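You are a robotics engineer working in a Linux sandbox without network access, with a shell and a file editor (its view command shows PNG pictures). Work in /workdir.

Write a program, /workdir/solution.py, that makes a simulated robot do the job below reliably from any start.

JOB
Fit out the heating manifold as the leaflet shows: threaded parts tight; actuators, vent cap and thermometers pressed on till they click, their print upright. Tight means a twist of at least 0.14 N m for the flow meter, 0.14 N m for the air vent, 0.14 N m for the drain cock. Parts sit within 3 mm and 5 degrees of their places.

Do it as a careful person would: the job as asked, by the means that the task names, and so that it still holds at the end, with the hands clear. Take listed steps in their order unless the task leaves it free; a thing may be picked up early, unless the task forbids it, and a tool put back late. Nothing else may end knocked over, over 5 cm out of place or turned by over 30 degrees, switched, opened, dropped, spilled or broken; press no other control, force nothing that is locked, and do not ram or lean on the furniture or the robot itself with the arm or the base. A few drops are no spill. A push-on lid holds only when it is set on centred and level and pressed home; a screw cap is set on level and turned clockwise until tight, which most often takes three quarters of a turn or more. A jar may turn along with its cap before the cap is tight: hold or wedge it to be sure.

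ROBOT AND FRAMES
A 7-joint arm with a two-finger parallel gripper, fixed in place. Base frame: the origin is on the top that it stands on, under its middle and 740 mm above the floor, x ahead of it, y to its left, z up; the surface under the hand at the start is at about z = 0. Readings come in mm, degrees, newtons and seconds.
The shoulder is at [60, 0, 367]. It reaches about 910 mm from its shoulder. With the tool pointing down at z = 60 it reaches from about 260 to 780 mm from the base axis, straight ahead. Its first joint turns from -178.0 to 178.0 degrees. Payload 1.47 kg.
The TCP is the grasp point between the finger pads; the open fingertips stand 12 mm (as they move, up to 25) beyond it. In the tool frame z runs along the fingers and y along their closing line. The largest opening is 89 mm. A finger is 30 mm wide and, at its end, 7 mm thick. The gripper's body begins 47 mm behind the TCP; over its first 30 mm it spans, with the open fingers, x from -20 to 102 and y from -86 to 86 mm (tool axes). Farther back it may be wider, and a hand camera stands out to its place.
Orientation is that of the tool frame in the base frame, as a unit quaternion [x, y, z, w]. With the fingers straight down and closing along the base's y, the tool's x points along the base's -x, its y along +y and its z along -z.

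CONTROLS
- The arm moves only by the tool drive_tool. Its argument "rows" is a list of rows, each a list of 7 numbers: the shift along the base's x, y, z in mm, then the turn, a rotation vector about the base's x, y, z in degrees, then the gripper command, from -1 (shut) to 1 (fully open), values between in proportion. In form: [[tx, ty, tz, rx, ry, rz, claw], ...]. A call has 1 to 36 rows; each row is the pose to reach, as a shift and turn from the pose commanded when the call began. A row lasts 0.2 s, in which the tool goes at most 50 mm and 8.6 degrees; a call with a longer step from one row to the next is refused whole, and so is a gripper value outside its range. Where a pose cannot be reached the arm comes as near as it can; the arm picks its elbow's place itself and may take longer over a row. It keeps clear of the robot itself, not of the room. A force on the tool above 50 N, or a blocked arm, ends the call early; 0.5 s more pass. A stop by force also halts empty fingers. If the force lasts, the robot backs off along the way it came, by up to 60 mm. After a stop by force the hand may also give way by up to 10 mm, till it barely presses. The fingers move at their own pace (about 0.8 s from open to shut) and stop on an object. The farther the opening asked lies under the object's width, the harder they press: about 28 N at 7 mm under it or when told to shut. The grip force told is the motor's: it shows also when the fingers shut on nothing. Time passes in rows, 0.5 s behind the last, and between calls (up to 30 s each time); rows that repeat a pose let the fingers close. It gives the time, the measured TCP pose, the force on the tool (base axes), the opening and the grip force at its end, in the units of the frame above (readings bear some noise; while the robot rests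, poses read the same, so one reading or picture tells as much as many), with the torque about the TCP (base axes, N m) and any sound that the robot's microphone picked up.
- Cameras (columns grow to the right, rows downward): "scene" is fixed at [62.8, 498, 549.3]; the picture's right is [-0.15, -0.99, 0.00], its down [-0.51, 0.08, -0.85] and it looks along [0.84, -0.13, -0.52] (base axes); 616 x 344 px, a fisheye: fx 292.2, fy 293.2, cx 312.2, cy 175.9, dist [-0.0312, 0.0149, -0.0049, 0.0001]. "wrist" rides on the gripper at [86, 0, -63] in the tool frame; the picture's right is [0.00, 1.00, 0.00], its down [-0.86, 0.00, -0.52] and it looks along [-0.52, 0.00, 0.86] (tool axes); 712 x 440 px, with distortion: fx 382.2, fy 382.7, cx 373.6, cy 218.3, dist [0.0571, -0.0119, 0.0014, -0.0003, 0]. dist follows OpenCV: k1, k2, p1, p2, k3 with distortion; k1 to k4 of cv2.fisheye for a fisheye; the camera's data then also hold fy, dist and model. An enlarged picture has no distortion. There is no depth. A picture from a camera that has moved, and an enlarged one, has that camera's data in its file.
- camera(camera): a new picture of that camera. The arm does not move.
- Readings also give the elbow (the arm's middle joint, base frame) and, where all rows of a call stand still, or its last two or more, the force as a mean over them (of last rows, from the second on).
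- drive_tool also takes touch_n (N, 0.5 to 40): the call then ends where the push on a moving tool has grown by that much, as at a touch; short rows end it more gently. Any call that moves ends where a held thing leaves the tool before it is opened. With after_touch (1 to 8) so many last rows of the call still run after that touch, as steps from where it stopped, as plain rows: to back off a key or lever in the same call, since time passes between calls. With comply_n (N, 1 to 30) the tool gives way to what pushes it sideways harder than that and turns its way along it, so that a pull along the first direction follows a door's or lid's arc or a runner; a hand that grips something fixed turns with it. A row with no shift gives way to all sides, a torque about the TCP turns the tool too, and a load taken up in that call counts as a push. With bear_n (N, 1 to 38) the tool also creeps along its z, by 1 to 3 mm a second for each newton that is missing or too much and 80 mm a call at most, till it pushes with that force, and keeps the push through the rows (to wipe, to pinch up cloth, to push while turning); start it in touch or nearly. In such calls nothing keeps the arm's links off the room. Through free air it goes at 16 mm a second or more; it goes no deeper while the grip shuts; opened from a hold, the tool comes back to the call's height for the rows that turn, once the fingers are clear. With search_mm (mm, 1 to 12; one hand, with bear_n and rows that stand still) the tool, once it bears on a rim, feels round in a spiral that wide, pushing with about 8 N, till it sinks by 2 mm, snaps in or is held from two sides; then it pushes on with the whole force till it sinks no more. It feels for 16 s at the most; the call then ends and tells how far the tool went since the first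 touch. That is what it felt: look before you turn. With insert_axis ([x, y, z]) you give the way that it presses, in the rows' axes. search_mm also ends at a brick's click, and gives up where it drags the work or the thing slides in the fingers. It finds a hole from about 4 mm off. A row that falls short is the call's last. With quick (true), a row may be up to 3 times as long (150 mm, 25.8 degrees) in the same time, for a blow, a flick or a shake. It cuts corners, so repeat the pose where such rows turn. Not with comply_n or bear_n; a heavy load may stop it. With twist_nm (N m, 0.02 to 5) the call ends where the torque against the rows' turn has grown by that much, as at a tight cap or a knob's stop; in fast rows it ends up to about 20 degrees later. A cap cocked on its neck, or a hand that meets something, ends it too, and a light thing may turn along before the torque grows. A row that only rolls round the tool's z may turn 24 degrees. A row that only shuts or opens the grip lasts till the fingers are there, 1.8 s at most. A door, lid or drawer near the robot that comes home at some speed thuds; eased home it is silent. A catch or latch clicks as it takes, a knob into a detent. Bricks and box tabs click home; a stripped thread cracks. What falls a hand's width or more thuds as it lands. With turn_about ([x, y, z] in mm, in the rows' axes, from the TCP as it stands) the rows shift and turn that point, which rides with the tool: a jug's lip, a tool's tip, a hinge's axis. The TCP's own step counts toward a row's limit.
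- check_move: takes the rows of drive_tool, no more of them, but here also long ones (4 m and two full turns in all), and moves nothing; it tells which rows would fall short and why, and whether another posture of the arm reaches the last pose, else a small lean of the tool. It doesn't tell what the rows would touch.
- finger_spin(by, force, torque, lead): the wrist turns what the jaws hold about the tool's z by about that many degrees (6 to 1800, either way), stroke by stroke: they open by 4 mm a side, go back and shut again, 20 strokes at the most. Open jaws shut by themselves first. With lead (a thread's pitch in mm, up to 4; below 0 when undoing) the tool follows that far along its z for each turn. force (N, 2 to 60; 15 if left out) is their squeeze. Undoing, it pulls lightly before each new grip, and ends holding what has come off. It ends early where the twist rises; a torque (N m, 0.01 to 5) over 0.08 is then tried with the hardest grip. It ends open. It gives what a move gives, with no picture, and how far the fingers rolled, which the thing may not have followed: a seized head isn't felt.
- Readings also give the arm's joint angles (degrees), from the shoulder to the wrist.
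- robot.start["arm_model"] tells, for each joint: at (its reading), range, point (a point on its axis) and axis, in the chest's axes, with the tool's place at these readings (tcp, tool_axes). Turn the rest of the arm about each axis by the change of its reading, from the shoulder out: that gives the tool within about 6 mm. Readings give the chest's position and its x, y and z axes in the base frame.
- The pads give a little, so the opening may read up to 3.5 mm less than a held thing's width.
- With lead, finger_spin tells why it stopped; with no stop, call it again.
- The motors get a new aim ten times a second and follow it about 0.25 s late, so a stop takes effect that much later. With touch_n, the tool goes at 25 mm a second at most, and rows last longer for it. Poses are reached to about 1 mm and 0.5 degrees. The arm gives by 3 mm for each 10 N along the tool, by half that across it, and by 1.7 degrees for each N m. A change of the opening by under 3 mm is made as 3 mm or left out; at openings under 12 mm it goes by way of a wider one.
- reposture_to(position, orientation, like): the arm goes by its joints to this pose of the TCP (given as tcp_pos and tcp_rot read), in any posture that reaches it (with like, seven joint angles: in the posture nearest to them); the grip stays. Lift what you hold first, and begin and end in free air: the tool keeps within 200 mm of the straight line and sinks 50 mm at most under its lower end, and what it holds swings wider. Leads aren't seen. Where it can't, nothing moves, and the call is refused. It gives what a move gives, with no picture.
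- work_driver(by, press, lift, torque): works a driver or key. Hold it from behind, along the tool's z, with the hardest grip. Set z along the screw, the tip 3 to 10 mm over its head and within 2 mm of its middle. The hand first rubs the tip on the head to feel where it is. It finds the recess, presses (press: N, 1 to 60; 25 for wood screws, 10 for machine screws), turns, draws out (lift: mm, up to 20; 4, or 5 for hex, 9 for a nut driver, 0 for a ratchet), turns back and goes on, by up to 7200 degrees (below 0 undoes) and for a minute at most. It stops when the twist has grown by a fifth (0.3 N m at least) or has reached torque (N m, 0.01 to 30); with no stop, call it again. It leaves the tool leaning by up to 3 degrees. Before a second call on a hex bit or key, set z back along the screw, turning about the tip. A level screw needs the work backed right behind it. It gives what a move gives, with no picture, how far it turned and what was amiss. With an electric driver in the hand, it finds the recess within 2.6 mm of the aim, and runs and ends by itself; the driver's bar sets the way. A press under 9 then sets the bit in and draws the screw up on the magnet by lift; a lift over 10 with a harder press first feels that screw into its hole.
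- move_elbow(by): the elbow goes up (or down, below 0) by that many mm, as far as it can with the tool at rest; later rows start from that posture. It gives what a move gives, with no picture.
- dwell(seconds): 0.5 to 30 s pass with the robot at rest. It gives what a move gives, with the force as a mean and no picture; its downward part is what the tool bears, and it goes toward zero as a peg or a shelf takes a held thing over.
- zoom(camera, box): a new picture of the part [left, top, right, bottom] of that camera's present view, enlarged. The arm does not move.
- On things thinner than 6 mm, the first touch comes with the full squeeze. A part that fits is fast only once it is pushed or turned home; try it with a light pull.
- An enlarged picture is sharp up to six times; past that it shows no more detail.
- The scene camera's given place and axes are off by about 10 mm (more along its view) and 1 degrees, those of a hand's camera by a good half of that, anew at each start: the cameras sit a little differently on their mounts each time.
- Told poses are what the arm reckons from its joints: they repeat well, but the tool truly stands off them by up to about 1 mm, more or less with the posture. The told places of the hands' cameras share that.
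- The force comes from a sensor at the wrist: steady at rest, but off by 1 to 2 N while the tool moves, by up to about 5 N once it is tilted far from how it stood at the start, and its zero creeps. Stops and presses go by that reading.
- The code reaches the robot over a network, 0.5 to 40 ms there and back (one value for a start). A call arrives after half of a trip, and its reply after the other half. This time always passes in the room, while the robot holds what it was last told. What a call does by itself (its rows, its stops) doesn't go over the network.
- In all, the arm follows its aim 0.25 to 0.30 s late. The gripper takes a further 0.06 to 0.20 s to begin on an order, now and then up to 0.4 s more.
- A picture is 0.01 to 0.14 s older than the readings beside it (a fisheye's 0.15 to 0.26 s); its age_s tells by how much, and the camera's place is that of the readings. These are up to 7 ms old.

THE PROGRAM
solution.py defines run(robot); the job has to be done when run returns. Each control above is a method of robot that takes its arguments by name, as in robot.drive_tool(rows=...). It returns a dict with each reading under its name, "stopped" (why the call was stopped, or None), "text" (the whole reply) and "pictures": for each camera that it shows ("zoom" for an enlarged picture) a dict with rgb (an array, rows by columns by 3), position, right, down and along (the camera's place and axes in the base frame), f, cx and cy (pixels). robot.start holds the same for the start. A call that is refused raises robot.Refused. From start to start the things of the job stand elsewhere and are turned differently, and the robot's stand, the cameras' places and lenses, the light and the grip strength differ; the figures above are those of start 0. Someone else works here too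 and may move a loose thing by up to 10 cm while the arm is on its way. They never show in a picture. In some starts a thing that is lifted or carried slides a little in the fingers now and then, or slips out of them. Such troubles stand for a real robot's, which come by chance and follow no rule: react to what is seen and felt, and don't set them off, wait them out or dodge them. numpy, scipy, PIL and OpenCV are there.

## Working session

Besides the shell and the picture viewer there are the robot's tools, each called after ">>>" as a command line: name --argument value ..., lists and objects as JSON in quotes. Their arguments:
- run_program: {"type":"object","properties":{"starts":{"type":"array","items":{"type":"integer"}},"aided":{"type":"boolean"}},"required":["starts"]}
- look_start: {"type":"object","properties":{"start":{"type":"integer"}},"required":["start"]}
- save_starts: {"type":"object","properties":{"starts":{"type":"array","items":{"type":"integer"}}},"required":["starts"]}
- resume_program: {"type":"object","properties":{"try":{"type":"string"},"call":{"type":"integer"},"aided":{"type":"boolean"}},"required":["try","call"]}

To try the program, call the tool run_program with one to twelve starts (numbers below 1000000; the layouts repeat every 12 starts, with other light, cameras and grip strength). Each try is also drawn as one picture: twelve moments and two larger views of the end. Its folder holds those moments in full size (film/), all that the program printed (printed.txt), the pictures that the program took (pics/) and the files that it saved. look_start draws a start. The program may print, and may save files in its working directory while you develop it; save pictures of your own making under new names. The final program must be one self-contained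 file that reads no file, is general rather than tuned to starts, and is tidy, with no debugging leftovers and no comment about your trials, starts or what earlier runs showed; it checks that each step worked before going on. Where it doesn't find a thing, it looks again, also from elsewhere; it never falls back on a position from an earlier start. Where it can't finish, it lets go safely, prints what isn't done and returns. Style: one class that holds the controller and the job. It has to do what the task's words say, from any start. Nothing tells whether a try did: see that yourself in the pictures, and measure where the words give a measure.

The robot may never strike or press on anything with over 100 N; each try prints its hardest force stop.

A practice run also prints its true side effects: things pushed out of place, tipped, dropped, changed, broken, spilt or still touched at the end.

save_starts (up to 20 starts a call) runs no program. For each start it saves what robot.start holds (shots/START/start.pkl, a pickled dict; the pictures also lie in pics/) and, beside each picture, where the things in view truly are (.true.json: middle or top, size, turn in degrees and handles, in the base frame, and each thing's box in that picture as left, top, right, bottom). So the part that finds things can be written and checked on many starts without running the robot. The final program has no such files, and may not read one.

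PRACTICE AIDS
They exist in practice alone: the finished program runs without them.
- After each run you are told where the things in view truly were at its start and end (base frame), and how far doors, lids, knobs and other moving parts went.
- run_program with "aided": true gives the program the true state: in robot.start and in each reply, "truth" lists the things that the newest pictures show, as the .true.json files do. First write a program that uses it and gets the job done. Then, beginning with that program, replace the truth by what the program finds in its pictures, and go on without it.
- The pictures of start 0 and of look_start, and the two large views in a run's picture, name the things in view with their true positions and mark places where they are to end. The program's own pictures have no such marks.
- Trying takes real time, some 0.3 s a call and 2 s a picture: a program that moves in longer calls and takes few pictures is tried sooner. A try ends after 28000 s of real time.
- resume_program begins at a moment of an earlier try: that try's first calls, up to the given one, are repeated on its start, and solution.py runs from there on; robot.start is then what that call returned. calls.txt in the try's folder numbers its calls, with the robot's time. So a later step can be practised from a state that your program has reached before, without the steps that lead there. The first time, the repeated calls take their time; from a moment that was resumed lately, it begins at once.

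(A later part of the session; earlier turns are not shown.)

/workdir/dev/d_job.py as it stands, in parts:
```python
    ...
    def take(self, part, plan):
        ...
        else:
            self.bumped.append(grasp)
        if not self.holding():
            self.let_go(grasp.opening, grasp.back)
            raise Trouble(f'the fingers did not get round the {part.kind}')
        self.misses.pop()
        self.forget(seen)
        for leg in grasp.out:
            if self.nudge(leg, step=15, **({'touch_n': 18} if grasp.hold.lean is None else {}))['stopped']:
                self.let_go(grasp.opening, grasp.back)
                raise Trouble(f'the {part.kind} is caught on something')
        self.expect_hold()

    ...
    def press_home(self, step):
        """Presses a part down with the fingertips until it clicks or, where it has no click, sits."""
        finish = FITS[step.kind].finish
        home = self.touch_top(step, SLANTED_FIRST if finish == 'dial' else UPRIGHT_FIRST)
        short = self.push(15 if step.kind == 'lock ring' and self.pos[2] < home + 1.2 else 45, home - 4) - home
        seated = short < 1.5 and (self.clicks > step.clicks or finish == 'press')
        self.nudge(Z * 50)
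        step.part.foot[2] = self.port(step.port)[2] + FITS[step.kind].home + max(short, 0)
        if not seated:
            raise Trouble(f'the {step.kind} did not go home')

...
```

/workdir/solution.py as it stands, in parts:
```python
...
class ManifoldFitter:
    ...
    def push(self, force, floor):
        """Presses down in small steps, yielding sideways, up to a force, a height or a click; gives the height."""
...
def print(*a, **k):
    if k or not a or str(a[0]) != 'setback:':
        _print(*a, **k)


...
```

```bash
cd /workdir; g(){ grep "drive\|TROUB" | sed -E "s/^([0-9]+) t=[0-9]+ drive \{('touch_n')?.*p \[ *([-0-9.]+) +([-0-9.]+) +([-0-9.]+) *\] F \[ *([^,]*),([^,]*), ([^]]*)\].*\|(.*)/\2\5:\8\9;/; s/stopped[^;]*;[^;]*//; s/'touch_n'/T/" | paste -sd' ' | cut -c1-1500; }; grep -h -A45 "did not go home" runs/062_start217/log.txt | g; echo; n=$(grep -n "did not go home" runs/062_start210/log.txt | cut -d: -f1); sed -n "$((n-58)),$((n+40))p" runs/062_start210/log.txt | g;  sed -n "$((n-75)),$((n+40))p" runs/062_start210/log.txt | grep "TAKE\|CHECK\|repos" | tail -9 | cut -c1-100
```

```text
TROUBLE the blue thermometer did not go home  166.6:0.3  ; T117.2:0.2  ; T113.:0.3 ; 152.8:0.1  ; 152.8:0.0  ; T119.8:-0.1  ; T116.3:0.5 ; 116.2:7.2  ; 116.2:13.6  ; 115.:16.5  ; 114.9:23.6  ; 114.9:24.0  ; 114.8:26.6  ; 114.8:26.5  ; 114.8:30.0  ; 114.7:33.6  ; 114.7:33.7  ; 114.7:36.5  ; 114.7:39.7  ; 114.6:43.0  ; 114.6:43.4  ; 114.6:46.2  ; 116.9:0.4  ; 167.5:0.0  ; 167.:0.1  ; T97.6:-0.1  ; T41.5:0.2  ;

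202.4:0.1  ; T93.2:0.3  ; T39.:0.3  ; 39.1:0.5  ; 41.:-0.1  ; 65.7:-0.2  ; 124.7:-0.3  ; T108.7:-2.8 ; 108.7:4.2  ; 107.6:7.5  ; 107.5:11.6  ; 107.6:-6.6  ; T107.6:-3.9 ; T107.8:-3.5 ; 107.8:-3.4  ; 107.8:0.4  ; 107.6:7.0  ; 107.3:14.7  ; 105.4:14.5  ; 105.3:21.4  ; 105.3:-10.6  ; 105.3:0.2  ; 156.3:0.1  ; 156.7:0.3  ; T123.3:0.4  ; T118.7:0.8 ; 118.6:7.7  ; 118.4:13.5  ; 118.1:16.3  ; 117.6:20.4  ; 117.5:25.8  ; 117.4:29.3  ; 117.4:29.2  ; 117.3:32.0  ; 117.2:31.7  ; 117.:34.9  ; 116.8:38.1  ; 116.5:37.5  ; 116.3:37.3  ; 116.:41.3  ; 115.8:41.3  ; 115.4:44.1  ; 115.1:44.1  ; 114.9:47.4  ; 117.6:0.3  ; 166.9:0.2  ; TROUBLE the valve insert did not go home  167.1:0.1  ; T118.8:0.4  ; T115.1:2.3 ; 155.:0.0  ; 155.:0.0  ; T119.6:0.2  ; T115.3:0.5 ; 115.2:7.8  ; 115.1:14.0  ; 115.1:21.8  ; 115.:25.8  ; 115.:24.5  ; 114.9:27.3  ; 114.9:30.8  ; 114.8:29.7  ; 114.7:33.1  ; 114.6:32.2  ; 114.4:35.8  ; 114.2:36.0  ; 111.5:29.5  ; 110.5:28.5  ; 110.4:28.4  ; 109.7:29.9  ; 109.7:32.1  ; 109.3:35.0  ; 109.3:36.2  ; 109.2:39.1  ; 109.2:43.1  ; 109.2:41.9  ; 109.2:45.7  ; 111.7:-0.2  ; 161.2:0.0  ; 161.1:0.0  ;
697 t=1240 repos [ 21 -11   6 152 -14  50 -38] p [344.8 105.1 194.7] F [0.7, -0.2, -0.2] T [0.03, 0.
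698 t=1242 repos [ 33 -23   1 162 -13  53 -33] p [281.3 104.7 194.4] F [0.6, -0.2, -0.2] T [0.03, 0.
699 t=1242 repos [ 37 -20   1 175 -14  38 -25] p [219.5  94.3 125.2] F [0.6, -0.1, 0.1] T [0.05, 0.0
719 t=1261 repos [ 30 -31   0 173   0  53   0] p [211.3  85.9 164.6] F [0.1, 0.1, -0.2] T [-0.02, 0.
CHECK 743 valve insert 6
745 t=1285 repos [ 29 -30   0 173   0  52   0] p [211.2  85.5 160. ] F [0.4, 0.0, 0.3] T [0.0, 0.05,
751 t=1292 repos [ 29 -30   1 174   0  52   0] p [210.9  86.4 160. ] F [0.5, -0.4, 0.0] T [0.05, 0.0
CHECK 779 valve insert 7
TAKE valve insert [401.1 -66.9  14.5] [ 0.  0. 10.] lean 30 0 cost 4
```

```bash
cd /workdir; python3 - <<'E'
s=open('dev/d_job.py').read()
a='''        seated = short < 1.5 and (self.clicks > step.clicks or finish == 'press')
'''
assert s.count(a)==1
s=s.replace(a,'''        if short > 0.6 and self.clicks > step.clicks:
            short = self.push(30, home - 4) - home
'''+a)
open('dev/d_job.py','w').write(s)
E
python3 dev/wrap.py; ./final; awk 'length>120' solution.py | wc -l; python3 -m pyflakes solution.py 2>&1 | head; cp solution.py final_v5.py; rm -rf dev_bak_063; mkdir dev_bak_063; cp dev/*.py dev_bak_063/; grep -n "#" solution.py | grep -v "# -----" | cut -c1-150; grep -n "open(\|truth\|pickle\|print(" solution.py; head -20 solution.py
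```

```text
0
python3.13: No module named pyflakes
184:# The column is taken as wide as the berth that the arm's controller gives it.
241:# outline: (height, radius, material from there on), from the foot outwards and up; nut: heights of the hexagon;
242:# marks: (material, height, radius) of the patch to look for; rests: the tilts in which it can come to rest.
933:# width: what the fingers close on, between the heights of band; pad: height of the middle of the grip;
934:# floor: the fingers stay above it.
950:# A slanted hand follows a part that snaps in with less of a blow than an upright one.
1031:    # The closing fingers turn a long part that lies askew between them.
1091:# The leaflet's order: each part with its port.
1097:# Heights of the part's foot above its port: where it is clear of what stands there, where it begins to go in
1098:# (pushed with the force start, it sinks at least that far below this rim) and where it is home.  The fingertips,
1099:# opened by straddle, press on the part at the height top.
1111:# Where a port is felt for, across and along the fingers' closing line.
2221:    def set_print(self, step):
2255:            self.set_print(step)
2258:            self.set_print(step)
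2284:            print('setback:', trouble)
2317:                print(f'not done: {step.kind} at port {step.port}: {step.problem}')
2318:        print(f'{sum(not step.problem for step in self.steps)} of {len(self.steps)} parts fitted and checked')
"""Fits out the heating manifold with one arm and its wrist camera.

Lengths are in mm and angles in degrees.  A part's pose is the middle of its foot and the direction
of its axis.  The manifold's frame has x from the blue bar to the red one and y along the bars,
towards the ball valves.
"""
from functools import lru_cache
from itertools import chain, product
from types import SimpleNamespace as Record

import cv2
import numpy as np
from scipy.optimize import least_squares
from scipy.sparse.csgraph import dijkstra
from scipy.spatial.distance import cdist
from scipy.spatial.transform import Rotation

X, Y, Z = np.eye(3)
```

```bash
cd /workdir; python3 - <<'E'
import ast,re
src=open('solution.py').read(); t=ast.parse(src)
names=[n.name for n in ast.walk(t) if isinstance(n,(ast.FunctionDef,ast.ClassDef))]
for n in t.body:
    if isinstance(n,ast.Assign):
        names+=[x.id for tg in n.targets for x in ast.walk(tg) if isinstance(x,ast.Name)]
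    if isinstance(n,(ast.Import,ast.ImportFrom)): names+=[a.asname or a.name for a in n.names]
print([n for n in names if len(re.findall(r'\b'+re.escape(n)+r'\b',src))<2])
for f in ast.walk(t):
    if isinstance(f,ast.FunctionDef):
        st={x.id for x in ast.walk(f) if isinstance(x,ast.Name) and isinstance(x.ctx,ast.Store)}|{a.arg for a in f.args.args}
        ld={x.id for x in ast.walk(f) if isinstance(x,ast.Name) and isinstance(x.ctx,ast.Load)}
        if st-ld-{'_','self'}: print(f.name,st-ld-{'_','self'})
E
```

```text
['run', '__init__']
```

>>> run_program --starts '[300,301,302,303,304,305]'

```text
start 300: the program ran to its end; ended at 2002 s after 1300 calls; force stops 0; side effects: mf actuator1 on the floor; picture: runs/063_start300/film.png
truly, at the start (base frame, mm): lock ring middle [566.0, 417.0, 7.0], turned -12.0 degrees; valve insert middle [329.0, 147.0, 15.0], turned 22.0 degrees; lock ring middle [320.0, 212.0, 7.0], turned -158.0 degrees; valve insert middle [291.0, -116.0, 15.0], turned 86.0 degrees; lock ring middle [672.0, 67.0, 7.0], turned 129.0 degrees; valve insert middle [134.0, -345.0, 15.0], turned -1.0 degrees; flow meter middle [467.0, 241.0, 11.0], turned 13.0 degrees; valve actuator middle [351.0, -157.0, 20.0], turned -147.0 degrees; flow meter middle [349.0, 351.0, 11.0], turned -56.0 degrees; valve actuator middle [12.0, -241.0, 20.0], turned -67.0 degrees; flow meter middle [592.0, 62.0, 11.0], turned 97.0 degrees; valve actuator middle [325.0, -241.0, 20.0], turned -59.0 degrees; red thermometer middle [404.0, 37.0, 15.0], turned 21.0 degrees; blue thermometer middle [190.0, -308.0, 15.0], turned -145.0 degrees; air vent middle [549.0, 156.0, 17.0], turned -50.0 degrees; vent cap middle [382.0, 195.0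, 7.0], turned -40.0 degrees
truly, at the end (base frame, mm): lock ring middle [477.0, 32.0, 83.0], turned -52.0 degrees; lock ring middle [392.0, -53.0, 83.0], turned 161.0 degrees; valve insert middle [409.0, 101.0, 72.0], turned 146.0 degrees; lock ring middle [434.0, -10.0, 83.0], turned 115.0 degrees; flow meter middle [434.0, -10.0, 90.0], turned 71.0 degrees; valve actuator middle [366.0, 58.0, 89.0], turned 56.0 degrees; flow meter middle [392.0, -52.0, 90.0], turned 130.0 degrees; flow meter middle [477.0, 32.0, 90.0], turned 57.0 degrees; valve actuator middle [324.0, 15.0, 89.0], turned 105.0 degrees; red thermometer middle [519.0, 75.0, 73.0], turned -134.0 degrees; blue thermometer middle [451.0, 143.0, 73.0], turned -135.0 degrees; air vent middle [349.0, -95.0, 91.0], turned -125.0 degrees; vent cap middle [349.0, -95.0, 121.0], turned -84.0 degrees; drain cock middle [281.0, -27.0, 87.0], turned 87.0 degrees; leaflet middle [601.0, -191.0, 133.0], turned -135.0 degrees; meter holder middle [651.0, 247.0, 6.0], turned -135.0 degrees
setback: a move was stopped: the held thing left the tool; the commanded pose is now the measured one
setback: the drain cock is caught on something
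setback: a move was stopped: the held thing left the tool; the commanded pose is now the measured one
setback: the valve insert is not where it was
setback: a move was stopped: the held thing left the tool; the commanded pose is now the measured one
setback: the hand cannot get at the actuator
not done: actuator at port 8: the hand cannot get at the actuator
16 of 17 parts fitted and checked

start 301: the program ran to its end; ended at 1928 s after 1248 calls; force stops 0; side effects: none; picture: runs/063_start301/film.png
truly, at the start (base frame, mm): lock ring middle [660.0, 201.0, 7.0], turned -86.0 degrees; valve insert middle [107.0, -468.0, 15.0], turned 148.0 degrees; lock ring middle [575.0, 282.0, 7.0], turned -37.0 degrees; valve insert middle [155.0, -243.0, 15.0], turned -32.0 degrees; lock ring middle [287.0, 58.0, 7.0], turned -70.0 degrees; valve insert middle [104.0, -538.0, 15.0], turned 168.0 degrees; flow meter middle [443.0, 203.0, 11.0], turned 75.0 degrees; valve actuator middle [-127.0, -200.0, 20.0], turned 145.0 degrees; flow meter middle [289.0, 272.0, 11.0], turned -77.0 degrees; valve actuator middle [215.0, -389.0, 20.0], turned -78.0 degrees; flow meter middle [328.0, 219.0, 11.0], turned 60.0 degrees; valve actuator middle [256.0, -295.0, 20.0], turned -148.0 degrees; red thermometer middle [91.0, -372.0, 15.0], turned -91.0 degrees; blue thermometer middle [-124.0, -348.0, 15.0], turned -172.0 degrees; air vent middle [388.0, 84.0, 17.0], turned 152.0 degrees; vent cap middle [448.0, -52.0, 7.0], turned -167.0 degrees
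truly, at the end (base frame, mm): lock ring middle [335.0, -108.0, 83.0], turned -128.0 degrees; lock ring middle [293.0, -152.0, 83.0], turned -77.0 degrees; lock ring middle [250.0, -194.0, 83.0], turned -130.0 degrees; flow meter middle [335.0, -109.0, 90.0], turned 56.0 degrees; valve actuator middle [182.0, -126.0, 89.0], turned 31.0 degrees; flow meter middle [250.0, -194.0, 90.0], turned 86.0 degrees; valve actuator middle [225.0, -83.0, 89.0], turned 75.0 degrees; flow meter middle [293.0, -151.0, 90.0], turned 22.0 degrees; valve actuator middle [267.0, -41.0, 89.0], turned 97.0 degrees; red thermometer middle [378.0, -67.0, 73.0], turned -135.0 degrees; blue thermometer middle [310.0, 1.0, 73.0], turned -135.0 degrees; air vent middle [208.0, -236.0, 91.0], turned -165.0 degrees; vent cap middle [208.0, -236.0, 121.0], turned 149.0 degrees; drain cock middle [140.0, -168.0, 87.0], turned -81.0 degrees; leaflet middle [484.0, -281.0, 133.0], turned -135.0 degrees; meter holder middle [510.0, 105.0, 6.0], turned -135.0 degrees
setback: the air vent is not where it was
setback: the fingers did not get round the lock ring
setback: the lock ring is not where it was
setback: a move was stopped: the held thing left the tool; the commanded pose is now the measured one
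setback: a move was stopped: the held thing left the tool; the commanded pose is now the measured one
setback: a move was stopped: the held thing left the tool; the commanded pose is now the measured one
17 of 17 parts fitted and checked

start 302: the program ran to its end; ended at 1850 s after 1158 calls; force stops 0; side effects: none; picture: runs/063_start302/film.png
truly, at the start (base frame, mm): lock ring middle [401.0, 488.0, 7.0], turned 137.0 degrees; valve insert middle [415.0, 118.0, 15.0], turned -84.0 degrees; lock ring middle [33.0, 383.0, 7.0], turned 162.0 degrees; lock ring middle [103.0, 636.0, 7.0], turned 112.0 degrees; valve insert middle [453.0, -194.0, 15.0], turned 26.0 degrees; flow meter middle [57.0, 258.0, 11.0], turned 82.0 degrees; valve actuator middle [336.0, 22.0, 20.0], turned -51.0 degrees; flow meter middle [106.0, 359.0, 11.0], turned -78.0 degrees; valve actuator middle [332.0, -150.0, 27.0], turned -114.0 degrees; flow meter middle [69.0, 447.0, 11.0], turned -31.0 degrees; valve actuator middle [411.0, -106.0, 20.0], turned -57.0 degrees; red thermometer middle [368.0, 171.0, 15.0], turned -73.0 degrees; blue thermometer middle [228.0, -250.0, 15.0], turned 27.0 degrees; air vent middle [289.0, 718.0, 17.0], turned 61.0 degrees; vent cap middle [265.0, 656.0, 7.0], turned -129.0 degrees; drain cock middle [410.0, 384.0, 14.0], turned -97.0 degrees
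truly, at the end (base frame, mm): lock ring middle [314.0, 200.0, 83.0], turned 125.0 degrees; lock ring middle [314.0, 140.0, 83.0], turned 86.0 degrees; lock ring middle [314.0, 260.0, 83.0], turned 80.0 degrees; flow meter middle [314.0, 140.0, 90.0], turned 99.0 degrees; valve actuator middle [218.0, 200.0, 89.0], turned 112.0 degrees; flow meter middle [314.0, 260.0, 90.0], turned 73.0 degrees; valve actuator middle [218.0, 260.0, 89.0], turned -5.0 degrees; flow meter middle [314.0, 200.0, 90.0], turned 70.0 degrees; red thermometer middle [314.0, 320.0, 73.0], turned -90.0 degrees; blue thermometer middle [218.0, 320.0, 73.0], turned -90.0 degrees; air vent middle [314.0, 80.0, 91.0], turned -117.0 degrees; vent cap middle [314.0, 80.0, 121.0], turned 171.0 degrees; drain cock middle [218.0, 80.0, 87.0], turned 86.0 degrees; leaflet middle [561.0, 202.0, 133.0], turned -88.0 degrees; meter holder middle [286.0, 535.0, 6.0], turned -90.0 degrees
17 of 17 parts fitted and checked

start 303: the program ran to its end; ended at 1827 s after 1208 calls; force stops 0; side effects: none; picture: runs/063_start303/film.png
truly, at the start (base frame, mm): lock ring middle [259.0, 598.0, 7.0], turned 72.0 degrees; valve insert middle [501.0, -218.0, 15.0], turned 25.0 degrees; lock ring middle [438.0, 234.0, 7.0], turned 108.0 degrees; lock ring middle [78.0, 417.0, 7.0], turned 103.0 degrees; valve insert middle [421.0, -19.0, 15.0], turned -127.0 degrees; flow meter middle [414.0, 395.0, 11.0], turned 34.0 degrees; valve actuator middle [356.0, -145.0, 20.0], turned -174.0 degrees; flow meter middle [135.0, 606.0, 11.0], turned 60.0 degrees; valve actuator middle [389.0, 104.0, 20.0], turned -155.0 degrees; flow meter middle [261.0, 268.0, 11.0], turned -116.0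 degrees; valve actuator middle [417.0, -235.0, 20.0], turned -118.0 degrees; red thermometer middle [189.0, -395.0, 15.0], turned -168.0 degrees; blue thermometer middle [393.0, -357.0, 15.0], turned -64.0 degrees; air vent middle [2.0, 261.0, 17.0], turned 90.0 degrees; vent cap middle [490.0, 405.0, 7.0], turned -157.0 degrees; drain cock middle [115.0, 491.0, 14.0], turned -109.0 degrees
truly, at the end (base frame, mm): lock ring middle [314.0, 160.0, 83.0], turned 28.0 degrees; lock ring middle [314.0, 100.0, 83.0], turned 97.0 degrees; lock ring middle [314.0, 40.0, 83.0], turned 28.0 degrees; flow meter middle [314.0, 100.0, 90.0], turned 70.0 degrees; valve actuator middle [218.0, 40.0, 89.0], turned 73.0 degrees; flow meter middle [314.0, 160.0, 90.0], turned 116.0 degrees; valve actuator middle [218.0, 160.0, 89.0], turned 136.0 degrees; flow meter middle [314.0, 40.0, 90.0], turned 69.0 degrees; valve actuator middle [218.0, 100.0, 89.0], turned 90.0 degrees; red thermometer middle [314.0, 220.0, 73.0], turned -90.0 degrees; blue thermometer middle [218.0, 220.0, 73.0], turned -90.0 degrees; air vent middle [314.0, -20.0, 91.0], turned -124.0 degrees; vent cap middle [314.0, -20.0, 121.0], turned 157.0 degrees; drain cock middle [218.0, -20.0, 87.0], turned 71.0 degrees; leaflet middle [574.0, 145.0, 133.0], turned -90.0 degrees; meter holder middle [286.0, 435.0, 6.0], turned -90.0 degrees
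17 of 17 parts fitted and checked

start 304: the program ran to its end; ended at 1652 s after 1095 calls; force stops 0; side effects: none; picture: runs/063_start304/film.png
truly, at the start (base frame, mm): lock ring middle [374.0, 563.0, 7.0], turned 87.0 degrees; valve insert middle [215.0, -259.0, 15.0], turned -55.0 degrees; lock ring middle [161.0, 531.0, 7.0], turned -127.0 degrees; valve insert middle [408.0, -6.0, 15.0], turned -171.0 degrees; lock ring middle [285.0, 392.0, 7.0], turned -3.0 degrees; valve insert middle [517.0, -204.0, 15.0], turned 146.0 degrees; flow meter middle [14.0, 472.0, 11.0], turned 5.0 degrees; valve actuator middle [448.0, -125.0, 20.0], turned 14.0 degrees; flow meter middle [161.0, 618.0, 11.0], turned -92.0 degrees; valve actuator middle [141.0, -255.0, 20.0], turned -123.0 degrees; flow meter middle [383.0, 390.0, 11.0], turned 125.0 degrees; valve actuator middle [348.0, -211.0, 27.0], turned -95.0 degrees; red thermometer middle [376.0, 118.0, 15.0], turned -105.0 degrees; blue thermometer middle [335.0, -6.0, 15.0], turned 6.0 degrees; air vent middle [123.0, 369.0, 17.0], turned 121.0 degrees; vent cap middle [419.0, 668.0, 7.0], turned -50.0 degrees
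truly, at the end (base frame, mm): lock ring middle [314.0, 260.0, 83.0], turned 89.0 degrees; lock ring middle [314.0, 140.0, 83.0], turned -176.0 degrees; lock ring middle [314.0, 200.0, 83.0], turned -45.0 degrees; flow meter middle [314.0, 200.0, 90.0], turned 176.0 degrees; flow meter middle [314.0, 140.0, 90.0], turned 41.0 degrees; valve actuator middle [218.0, 200.0, 89.0], turned 120.0 degrees; flow meter middle [314.0, 260.0, 90.0], turned 98.0 degrees; valve actuator middle [218.0, 260.0, 89.0], turned -8.0 degrees; red thermometer middle [314.0, 320.0, 73.0], turned -89.0 degrees; blue thermometer middle [218.0, 320.0, 73.0], turned -89.0 degrees; air vent middle [314.0, 80.0, 91.0], turned -87.0 degrees; vent cap middle [314.0, 80.0, 121.0], turned 27.0 degrees; leaflet middle [555.0, 194.0, 133.0], turned -85.0 degrees; meter holder middle [286.0, 535.0, 6.0], turned -90.0 degrees
17 of 17 parts fitted and checked

start 305: the program ran to its end; ended at 1838 s after 1201 calls; force stops 0; side effects: none; picture: runs/063_start305/film.png
truly, at the start (base frame, mm): lock ring middle [269.0, 282.0, 7.0], turned -160.0 degrees; lock ring middle [747.0, 136.0, 7.0], turned 47.0 degrees; valve insert middle [323.0, -263.0, 15.0], turned -137.0 degrees; lock ring middle [767.0, 422.0, 7.0], turned -94.0 degrees; valve insert middle [286.0, -354.0, 15.0], turned 116.0 degrees; flow meter middle [591.0, 319.0, 11.0], turned 139.0 degrees; valve actuator middle [312.0, -179.0, 20.0], turned -21.0 degrees; flow meter middle [613.0, 487.0, 11.0], turned 139.0 degrees; valve actuator middle [227.0, -242.0, 20.0], turned 48.0 degrees; flow meter middle [501.0, 270.0, 11.0], turned 47.0 degrees; valve actuator middle [150.0, -428.0, 20.0], turned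 -144.0 degrees; blue thermometer middle [172.0, -314.0, 15.0], turned -55.0 degrees; air vent middle [483.0, 111.0, 17.0], turned 125.0 degrees; vent cap middle [529.0, 373.0, 7.0], turned 31.0 degrees; drain cock middle [432.0, 421.0, 14.0], turned -76.0 degrees
truly, at the end (base frame, mm): lock ring middle [392.0, -53.0, 83.0], turned 139.0 degrees; lock ring middle [435.0, -10.0, 83.0], turned 47.0 degrees; lock ring middle [477.0, 32.0, 83.0], turned -168.0 degrees; flow meter middle [434.0, -10.0, 90.0], turned 101.0 degrees; valve actuator middle [366.0, 58.0, 89.0], turned 90.0 degrees; flow meter middle [477.0, 32.0, 90.0], turned 115.0 degrees; valve actuator middle [324.0, 15.0, 89.0], turned 89.0 degrees; flow meter middle [392.0, -52.0, 90.0], turned 57.0 degrees; valve actuator middle [409.0, 100.0, 89.0], turned 90.0 degrees; red thermometer middle [519.0, 75.0, 73.0], turned -135.0 degrees; blue thermometer middle [451.0, 143.0, 73.0], turned -135.0 degrees; air vent middle [349.0, -95.0, 91.0], turned -121.0 degrees; vent cap middle [349.0, -95.0, 121.0], turned -74.0 degrees; drain cock middle [281.0, -27.0, 87.0], turned 86.0 degrees; meter holder middle [651.0, 247.0, 6.0], turned -135.0 degrees; leaflet middle [559.0, -221.0, 133.0], turned -137.0 degrees
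17 of 17 parts fitted and checked
```

```bash
cd /workdir; cmp solution.py final_v5.py && echo same; ls runs/063_start300/film; ls runs/063_start300/pics | wc -l; python3 - <<'E'
L=[l.split() for l in open('/workdir/runs/063_start300/calls.txt')]
d=[i for i,l in enumerate(L) if l[-1]=='dwell']; print([(L[i][0],L[i][1]) for i in d])
cams=[i for i,l in enumerate(L) if l[-1] in('camera','zoom')]
i0=d[4]
print(' '.join(f"{l[0]}:{float(l[1]):.0f}{l[-1][:2]}"+(f"#{cams.index(i0-16+k)+1}" if i0-16+k in cams else '') for k,l in enumerate(L[i0-16:i0+110])))
E
```

```text
same
00_0s.png
01_81s.png
02_127s.png
03_209s.png
04_325s.png
05_465s.png
06_714s.png
07_928s.png
08_1145s.png
09_1411s.png
10_1651s.png
11_2002s.png
166
[('513', '901.9'), ('527', '923.1'), ('542', '943.8'), ('911', '1508.2'), ('1040', '1655.3'), ('1146', '1821.5')]
1024:1630dr 1025:1632dr 1026:1634re 1027:1636re 1028:1638re 1029:1638ca#48 1030:1639re 1031:1639ch 1032:1640dr 1033:1643dr 1034:1644dr 1035:1645dr 1036:1646dr 1037:1651re 1038:1652re 1039:1654re 1040:1655dw 1041:1658re 1042:1658ca#49 1043:1661re 1044:1663re 1045:1663ca#50 1046:1665re 1047:1666re 1048:1667ca#51 1049:1669re 1050:1669ca#52 1051:1672re 1052:1675re 1053:1675ca#53 1054:1677re 1055:1680re 1056:1680ca#54 1057:1684re 1058:1684ca#55 1059:1690re 1060:1690ca#56 1061:1692re 1062:1692ca#57 1063:1696re 1064:1696ca#58 1065:1698re 1066:1698ca#59 1067:1701re 1068:1703re 1069:1703ca#60 1070:1705re 1071:1707re 1072:1707ca#61 1073:1708re 1074:1709re 1075:1709ca#62 1076:1716re 1077:1717re 1078:1717ca#63 1079:1719re 1080:1719ca#64 1081:1734dr 1082:1735re 1083:1737re 1084:1738re 1085:1738ca#65 1086:1739ch 1087:1740dr 1088:1743dr 1089:1746dr 1090:1746dr 1091:1748dr 1092:1749re 1093:1750re 1094:1751re 1095:1752re 1096:1753re 1097:1754re 1098:1756re 1099:1758re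 1100:1759re 1101:1761re 1102:1763re 1103:1763ch 1104:1764dr 1105:1768dr 1106:1769dr 1107:1770dr 1108:1774dr 1109:1775re 1110:1777re 1111:1777ca#66 1112:1777ch 1113:1778dr 1114:1781dr 1115:1783dr 1116:1784dr 1117:1784dr 1118:1786re 1119:1787re 1120:1789re 1121:1790re 1122:1792re 1123:1792ch 1124:1792dr 1125:1796dr 1126:1797dr 1127:1798dr 1128:1800dr 1129:1800dr 1130:1802dr 1131:1803dr 1132:1804dr 1133:1805re 1134:1807re 1135:1807ch 1136:1810dr 1137:1812dr 1138:1813dr 1139:1813dr 1140:1814dr 1141:1815dr 1142:1816dr 1143:1816dr 1144:1818dr 1145:1819ca#67 1146:1822dw 1147:1824re 1148:1825re 1149:1825ca#68
```

View /workdir/runs/063_start300/film.png

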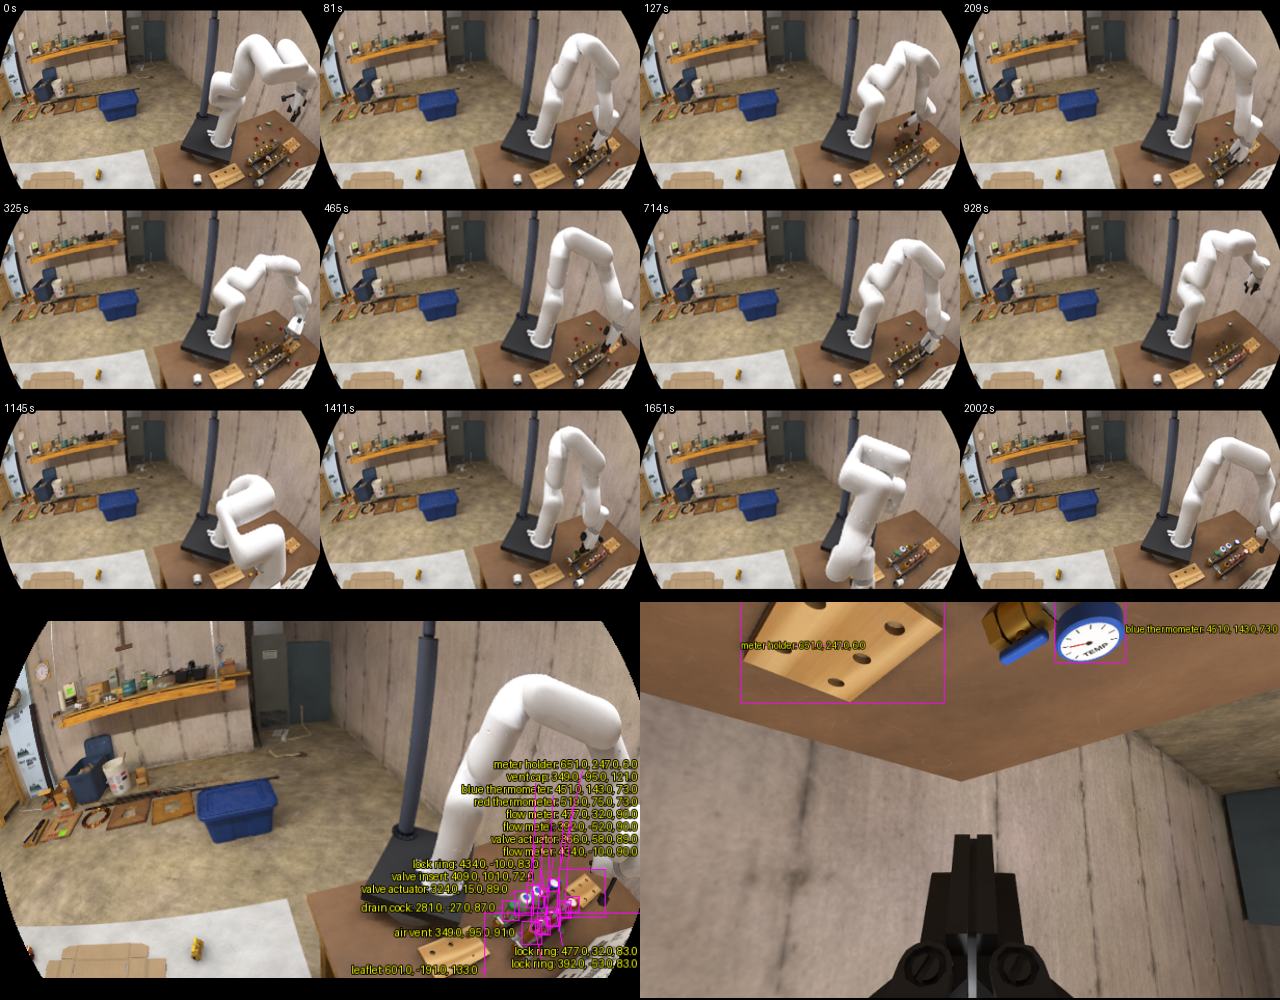

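```bash
cd /workdir; cmp solution.py final_v5.py && echo same; wc solution.py; ls
```

```text
same
  2328  15258 121942 solution.py
ck29.pkl
dev
dev_bak_031
dev_bak_037
dev_bak_040
dev_bak_046
dev_bak_050
dev_bak_054
dev_bak_063
ev
final
final_v1.py
final_v2.py
final_v3.py
final_v4.py
final_v5.py
lg
m
mk.sh
mont.py
pics
rs
runs
shots
solution.py
start0
tr
v
```

>>> run_program --starts '[306,307,308,309,310,311]' --aided false

```text
start 306: the program ran to its end; ended at 1764 s after 1152 calls; force stops 0; side effects: none; picture: runs/064_start306/film.png
truly, at the start (base frame, mm): lock ring middle [29.0, 527.0, 7.0], turned 146.0 degrees; valve insert middle [405.0, 112.0, 15.0], turned -107.0 degrees; lock ring middle [344.0, 620.0, 7.0], turned 128.0 degrees; valve insert middle [399.0, -68.0, 15.0], turned -40.0 degrees; lock ring middle [171.0, 453.0, 7.0], turned -33.0 degrees; valve insert middle [414.0, 54.0, 15.0], turned 57.0 degrees; flow meter middle [372.0, 331.0, 11.0], turned 90.0 degrees; valve actuator middle [388.0, 194.0, 20.0], turned -142.0 degrees; flow meter middle [124.0, 239.0, 11.0], turned 104.0 degrees; valve actuator middle [121.0, -332.0, 20.0], turned 94.0 degrees; flow meter middle [283.0, 622.0, 11.0], turned 102.0 degrees; valve actuator middle [327.0, -246.0, 20.0], turned 0.0 degrees; red thermometer middle [333.0, -103.0, 15.0], turned 107.0 degrees; blue thermometer middle [28.0, -193.0, 15.0], turned 124.0 degrees; air vent middle [30.0, 329.0, 17.0], turned 162.0 degrees; vent cap middle [221.0, 620.0, 7.0], turned 102.0 degrees
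truly, at the end (base frame, mm): lock ring middle [314.0, 150.0, 83.0], turned 83.0 degrees; lock ring middle [314.0, 210.0, 83.0], turned 110.0 degrees; lock ring middle [314.0, 90.0, 83.0], turned -95.0 degrees; flow meter middle [314.0, 150.0, 90.0], turned 15.0 degrees; valve actuator middle [218.0, 150.0, 89.0], turned 151.0 degrees; flow meter middle [314.0, 90.0, 90.0], turned 75.0 degrees; valve actuator middle [218.0, 210.0, 89.0], turned 136.0 degrees; flow meter middle [314.0, 210.0, 90.0], turned 71.0 degrees; valve actuator middle [218.0, 90.0, 89.0], turned 74.0 degrees; red thermometer middle [314.0, 270.0, 73.0], turned -89.0 degrees; blue thermometer middle [218.0, 270.0, 73.0], turned -90.0 degrees; air vent middle [314.0, 30.0, 91.0], turned -17.0 degrees; vent cap middle [314.0, 30.0, 121.0], turned 28.0 degrees; drain cock middle [218.0, 30.0, 87.0], turned -93.0 degrees; meter holder middle [286.0, 485.0, 6.0], turned -90.0 degrees; leaflet middle [559.0, 99.0, 133.0], turned -90.0 degrees
17 of 17 parts fitted and checked

start 307: the program ran to its end; ended at 1836 s after 1239 calls; force stops 0; side effects: none; picture: runs/064_start307/film.png
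truly, at the start (base frame, mm): lock ring middle [349.0, 271.0, 7.0], turned -166.0 degrees; valve insert middle [384.0, -117.0, 15.0], turned 134.0 degrees; lock ring middle [481.0, 516.0, 7.0], turned 6.0 degrees; valve insert middle [250.0, -324.0, 15.0], turned 31.0 degrees; lock ring middle [94.0, 600.0, 7.0], turned 149.0 degrees; flow meter middle [428.0, 336.0, 11.0], turned -100.0 degrees; valve actuator middle [385.0, -52.0, 20.0], turned 57.0 degrees; flow meter middle [453.0, 441.0, 11.0], turned -164.0 degrees; valve actuator middle [403.0, 129.0, 20.0], turned -126.0 degrees; flow meter middle [4.0, 337.0, 11.0], turned 66.0 degrees; valve actuator middle [377.0, -362.0, 20.0], turned 91.0 degrees; red thermometer middle [383.0, -282.0, 15.0], turned -144.0 degrees; blue thermometer middle [407.0, -184.0, 15.0], turned -86.0 degrees; air vent middle [266.0, 316.0, 17.0], turned -128.0 degrees; vent cap middle [157.0, 571.0, 7.0], turned -9.0 degrees; drain cock middle [163.0, 480.0, 14.0], turned 148.0 degrees
truly, at the end (base frame, mm): lock ring middle [314.0, 40.0, 83.0], turned 179.0 degrees; lock ring middle [314.0, 160.0, 83.0], turned -9.0 degrees; lock ring middle [314.0, 100.0, 83.0], turned 106.0 degrees; flow meter middle [314.0, 40.0, 90.0], turned 53.0 degrees; valve actuator middle [218.0, 40.0, 89.0], turned 90.0 degrees; flow meter middle [314.0, 160.0, 90.0], turned 56.0 degrees; valve actuator middle [218.0, 100.0, 89.0], turned 107.0 degrees; flow meter middle [314.0, 100.0, 90.0], turned 62.0 degrees; valve actuator middle [218.0, 160.0, 89.0], turned 120.0 degrees; red thermometer middle [314.0, 220.0, 73.0], turned -90.0 degrees; blue thermometer middle [218.0, 220.0, 73.0], turned -90.0 degrees; air vent middle [314.0, -20.0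, 91.0], turned -149.0 degrees; vent cap middle [314.0, -20.0, 121.0], turned -101.0 degrees; drain cock middle [218.0, -20.0, 87.0], turned -52.0 degrees; meter holder middle [286.0, 435.0, 6.0], turned -90.0 degrees; leaflet middle [558.0, 59.0, 133.0], turned -91.0 degrees
setback: the print of the blue thermometer cannot be read
setback: the blue thermometer did not go home
17 of 17 parts fitted and checked

start 308: the program ran to its end; ended at 2211 s after 1430 calls; force stops 0; side effects: none; picture: runs/064_start308/film.png
truly, at the start (base frame, mm): lock ring middle [130.0, 544.0, 7.0], turned 24.0 degrees; valve insert middle [219.0, 133.0, 15.0], turned 157.0 degrees; lock ring middle [180.0, 673.0, 7.0], turned 56.0 degrees; valve insert middle [170.0, -313.0, 15.0], turned -78.0 degrees; lock ring middle [340.0, 311.0, 7.0], turned -101.0 degrees; valve insert middle [411.0, -145.0, 15.0], turned -16.0 degrees; flow meter middle [340.0, 438.0, 11.0], turned -101.0 degrees; valve actuator middle [350.0, -60.0, 20.0], turned 45.0 degrees; flow meter middle [126.0, 330.0, 11.0], turned -91.0 degrees; valve actuator middle [282.0, -94.0, 20.0], turned -82.0 degrees; flow meter middle [358.0, 215.0, 11.0], turned 134.0 degrees; valve actuator middle [375.0, -230.0, 20.0], turned 93.0 degrees; red thermometer middle [325.0, 120.0, 15.0], turned -154.0 degrees; blue thermometer middle [280.0, -252.0, 15.0], turned 19.0 degrees; air vent middle [66.0, 580.0, 17.0], turned -92.0 degrees; drain cock middle [-33.0, 412.0, 14.0], turned 9.0 degrees
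truly, at the end (base frame, mm): lock ring middle [264.0, 151.0, 83.0], turned -5.0 degrees; lock ring middle [263.0, 210.0, 83.0], turned 11.0 degrees; lock ring middle [264.0, 90.0, 83.0], turned -117.0 degrees; flow meter middle [264.0, 90.0, 90.0], turned 13.0 degrees; valve actuator middle [168.0, 90.0, 89.0], turned 31.0 degrees; flow meter middle [264.0, 210.0, 90.0], turned 145.0 degrees; flow meter middle [264.0, 150.0, 90.0], turned 70.0 degrees; red thermometer middle [264.0, 270.0, 73.0], turned -89.0 degrees; blue thermometer middle [168.0, 270.0, 73.0], turned -90.0 degrees; air vent middle [264.0, 30.0, 91.0], turned -59.0 degrees; vent cap middle [264.0, 30.0, 121.0], turned 141.0 degrees; drain cock middle [168.0, 30.0, 87.0], turned -24.0 degrees; leaflet middle [508.0, 150.0, 133.0], turned -90.0 degrees; meter holder middle [236.0, 485.0, 6.0], turned -90.0 degrees
setback: the flow meter did not go in
setback: a move was stopped: the held thing left the tool; the commanded pose is now the measured one
setback: the actuator needs another grasp
17 of 17 parts fitted and checked

start 309: the program ran to its end; ended at 1909 s after 1222 calls; force stops 1, the hardest at 52 N; side effects: none; picture: runs/064_start309/film.png
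truly, at the start (base frame, mm): lock ring middle [283.0, 683.0, 7.0], turned 89.0 degrees; valve insert middle [349.0, 237.0, 15.0], turned -59.0 degrees; lock ring middle [387.0, 659.0, 7.0], turned 5.0 degrees; valve insert middle [412.0, -74.0, 15.0], turned 61.0 degrees; lock ring middle [12.0, 463.0, 7.0], turned 40.0 degrees; flow meter middle [8.0, 407.0, 11.0], turned 7.0 degrees; valve actuator middle [307.0, -242.0, 20.0], turned 120.0 degrees; flow meter middle [173.0, 671.0, 11.0], turned 23.0 degrees; valve actuator middle [395.0, -135.0, 20.0], turned -168.0 degrees; flow meter middle [407.0, 375.0, 11.0], turned 88.0 degrees; red thermometer middle [334.0, -14.0, 15.0], turned 149.0 degrees; blue thermometer middle [318.0, -119.0, 15.0], turned -37.0 degrees; air vent middle [422.0, 466.0, 17.0], turned 94.0 degrees; vent cap middle [283.0, 727.0, 7.0], turned -33.0 degrees; drain cock middle [38.0, 544.0, 14.0], turned 131.0 degrees; meter holder middle [286.0, 535.0, 6.0], turned -90.0 degrees
truly, at the end (base frame, mm): lock ring middle [314.0, 201.0, 83.0], turned -68.0 degrees; lock ring middle [314.0, 260.0, 83.0], turned -12.0 degrees; lock ring middle [314.0, 140.0, 83.0], turned -30.0 degrees; flow meter middle [314.0, 140.0, 90.0], turned 163.0 degrees; flow meter middle [314.0, 260.0, 90.0], turned 175.0 degrees; flow meter middle [314.0, 200.0, 90.0], turned 115.0 degrees; red thermometer middle [314.0, 320.0, 73.0], turned -90.0 degrees; blue thermometer middle [218.0, 320.0, 73.0], turned -89.0 degrees; air vent middle [314.0, 80.0, 91.0], turned -59.0 degrees; vent cap middle [314.0, 80.0, 121.0], turned 131.0 degrees; meter holder middle [286.0, 535.0, 6.0], turned -90.0 degrees; leaflet middle [541.0, 98.0, 133.0], turned -89.0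 degrees
setback: the valve insert needs another grasp
setback: a move was stopped: the held thing left the tool; the commanded pose is now the measured one
setback: the hand cannot get at the actuator
not done: actuator at port 8: the hand cannot get at the actuator
16 of 17 parts fitted and checked

start 310: the program ran to its end; ended at 1970 s after 1230 calls; force stops 1, the hardest at 52 N; side effects: none; picture: runs/064_start310/film.png
truly, at the start (base frame, mm): lock ring middle [268.0, 257.0, 7.0], turned 64.0 degrees; lock ring middle [125.0, 395.0, 7.0], turned 132.0 degrees; valve insert middle [387.0, -299.0, 15.0], turned 157.0 degrees; lock ring middle [35.0, 416.0, 7.0], turned 116.0 degrees; flow meter middle [347.0, 602.0, 11.0], turned -115.0 degrees; valve actuator middle [498.0, -189.0, 20.0], turned -53.0 degrees; flow meter middle [192.0, 569.0, 11.0], turned -119.0 degrees; valve actuator middle [333.0, -186.0, 20.0], turned 45.0 degrees; flow meter middle [377.0, 134.0, 11.0], turned -22.0 degrees; valve actuator middle [359.0, -79.0, 20.0], turned 57.0 degrees; red thermometer middle [405.0, -177.0, 15.0], turned -82.0 degrees; blue thermometer middle [322.0, -303.0, 15.0], turned 8.0 degrees; air vent middle [450.0, 390.0, 17.0], turned 3.0 degrees; drain cock middle [187.0, 461.0, 14.0], turned -39.0 degrees; leaflet middle [542.0, 90.0, 133.0], turned -89.0 degrees; insert holder middle [226.0, -200.0, 8.0], turned -90.0 degrees
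truly, at the end (base frame, mm): lock ring middle [314.0, 100.0, 83.0], turned 61.0 degrees; lock ring middle [314.0, 40.0, 83.0], turned 54.0 degrees; lock ring middle [314.0, 160.0, 83.0], turned 77.0 degrees; flow meter middle [314.0, 40.0, 90.0], turned 55.0 degrees; valve actuator middle [218.0, 160.0, 89.0], turned 151.0 degrees; flow meter middle [314.0, 100.0, 90.0], turned 65.0 degrees; valve actuator middle [218.0, 100.0, 89.0], turned 90.0 degrees; flow meter middle [314.0, 160.0, 90.0], turned 71.0 degrees; valve actuator middle [218.0, 40.0, 89.0], turned 76.0 degrees; red thermometer middle [314.0, 220.0, 73.0], turned -91.0 degrees; blue thermometer middle [218.0, 220.0, 73.0], turned -90.0 degrees; air vent middle [314.0, -20.0, 91.0], turned -29.0 degrees; vent cap middle [314.0, -20.0, 121.0], turned -71.0 degrees; drain cock middle [218.0, -20.0, 87.0], turned -53.0 degrees; leaflet middle [542.0, 90.0, 133.0], turned -89.0 degrees; meter holder middle [286.0, 435.0, 6.0], turned -90.0 degrees
17 of 17 parts fitted and checked

start 311: the program ran to its end; ended at 1824 s after 1175 calls; force stops 0; side effects: none; picture: runs/064_start311/film.png
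truly, at the start (base frame, mm): lock ring middle [177.0, 496.0, 7.0], turned 39.0 degrees; valve insert middle [349.0, 241.0, 15.0], turned 70.0 degrees; lock ring middle [231.0, 699.0, 7.0], turned -74.0 degrees; valve insert middle [280.0, 31.0, 15.0], turned 87.0 degrees; lock ring middle [132.0, 430.0, 7.0], turned 149.0 degrees; valve insert middle [178.0, -273.0, 15.0], turned -117.0 degrees; valve actuator middle [499.0, -115.0, 20.0], turned 79.0 degrees; flow meter middle [416.0, 366.0, 11.0], turned 3.0 degrees; valve actuator middle [278.0, -263.0, 20.0], turned 116.0 degrees; flow meter middle [96.0, 678.0, 11.0], turned -42.0 degrees; valve actuator middle [348.0, -137.0, 20.0], turned -63.0 degrees; red thermometer middle [109.0, -228.0, 15.0], turned -154.0 degrees; blue thermometer middle [357.0, 20.0, 15.0], turned -147.0 degrees; air vent middle [420.0, 473.0, 17.0], turned 1.0 degrees; drain cock middle [496.0, 549.0, 14.0], turned -80.0 degrees; meter holder middle [286.0, 535.0, 6.0], turned -90.0 degrees
truly, at the end (base frame, mm): lock ring middle [314.0, 200.0, 83.0], turned 15.0 degrees; lock ring middle [314.0, 261.0, 83.0], turned -105.0 degrees; lock ring middle [314.0, 140.0, 83.0], turned 107.0 degrees; flow meter middle [314.0, 140.0, 90.0], turned 71.0 degrees; valve actuator middle [218.0, 200.0, 89.0], turned 61.0 degrees; flow meter middle [314.0, 260.0, 90.0], turned 176.0 degrees; valve actuator middle [218.0, 260.0, 89.0], turned 151.0 degrees; flow meter middle [314.0, 200.0, 90.0], turned 71.0 degrees; valve actuator middle [218.0, 140.0, 89.0], turned 120.0 degrees; red thermometer middle [314.0, 320.0, 73.0], turned -90.0 degrees; air vent middle [314.0, 80.0, 91.0], turned -24.0 degrees; vent cap middle [314.0, 80.0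, 121.0], turned -99.0 degrees; drain cock middle [218.0, 80.0, 87.0], turned -20.0 degrees; leaflet middle [555.0, 200.0, 133.0], turned -90.0 degrees; meter holder middle [286.0, 535.0, 6.0], turned -90.0 degrees
17 of 17 parts fitted and checked
```

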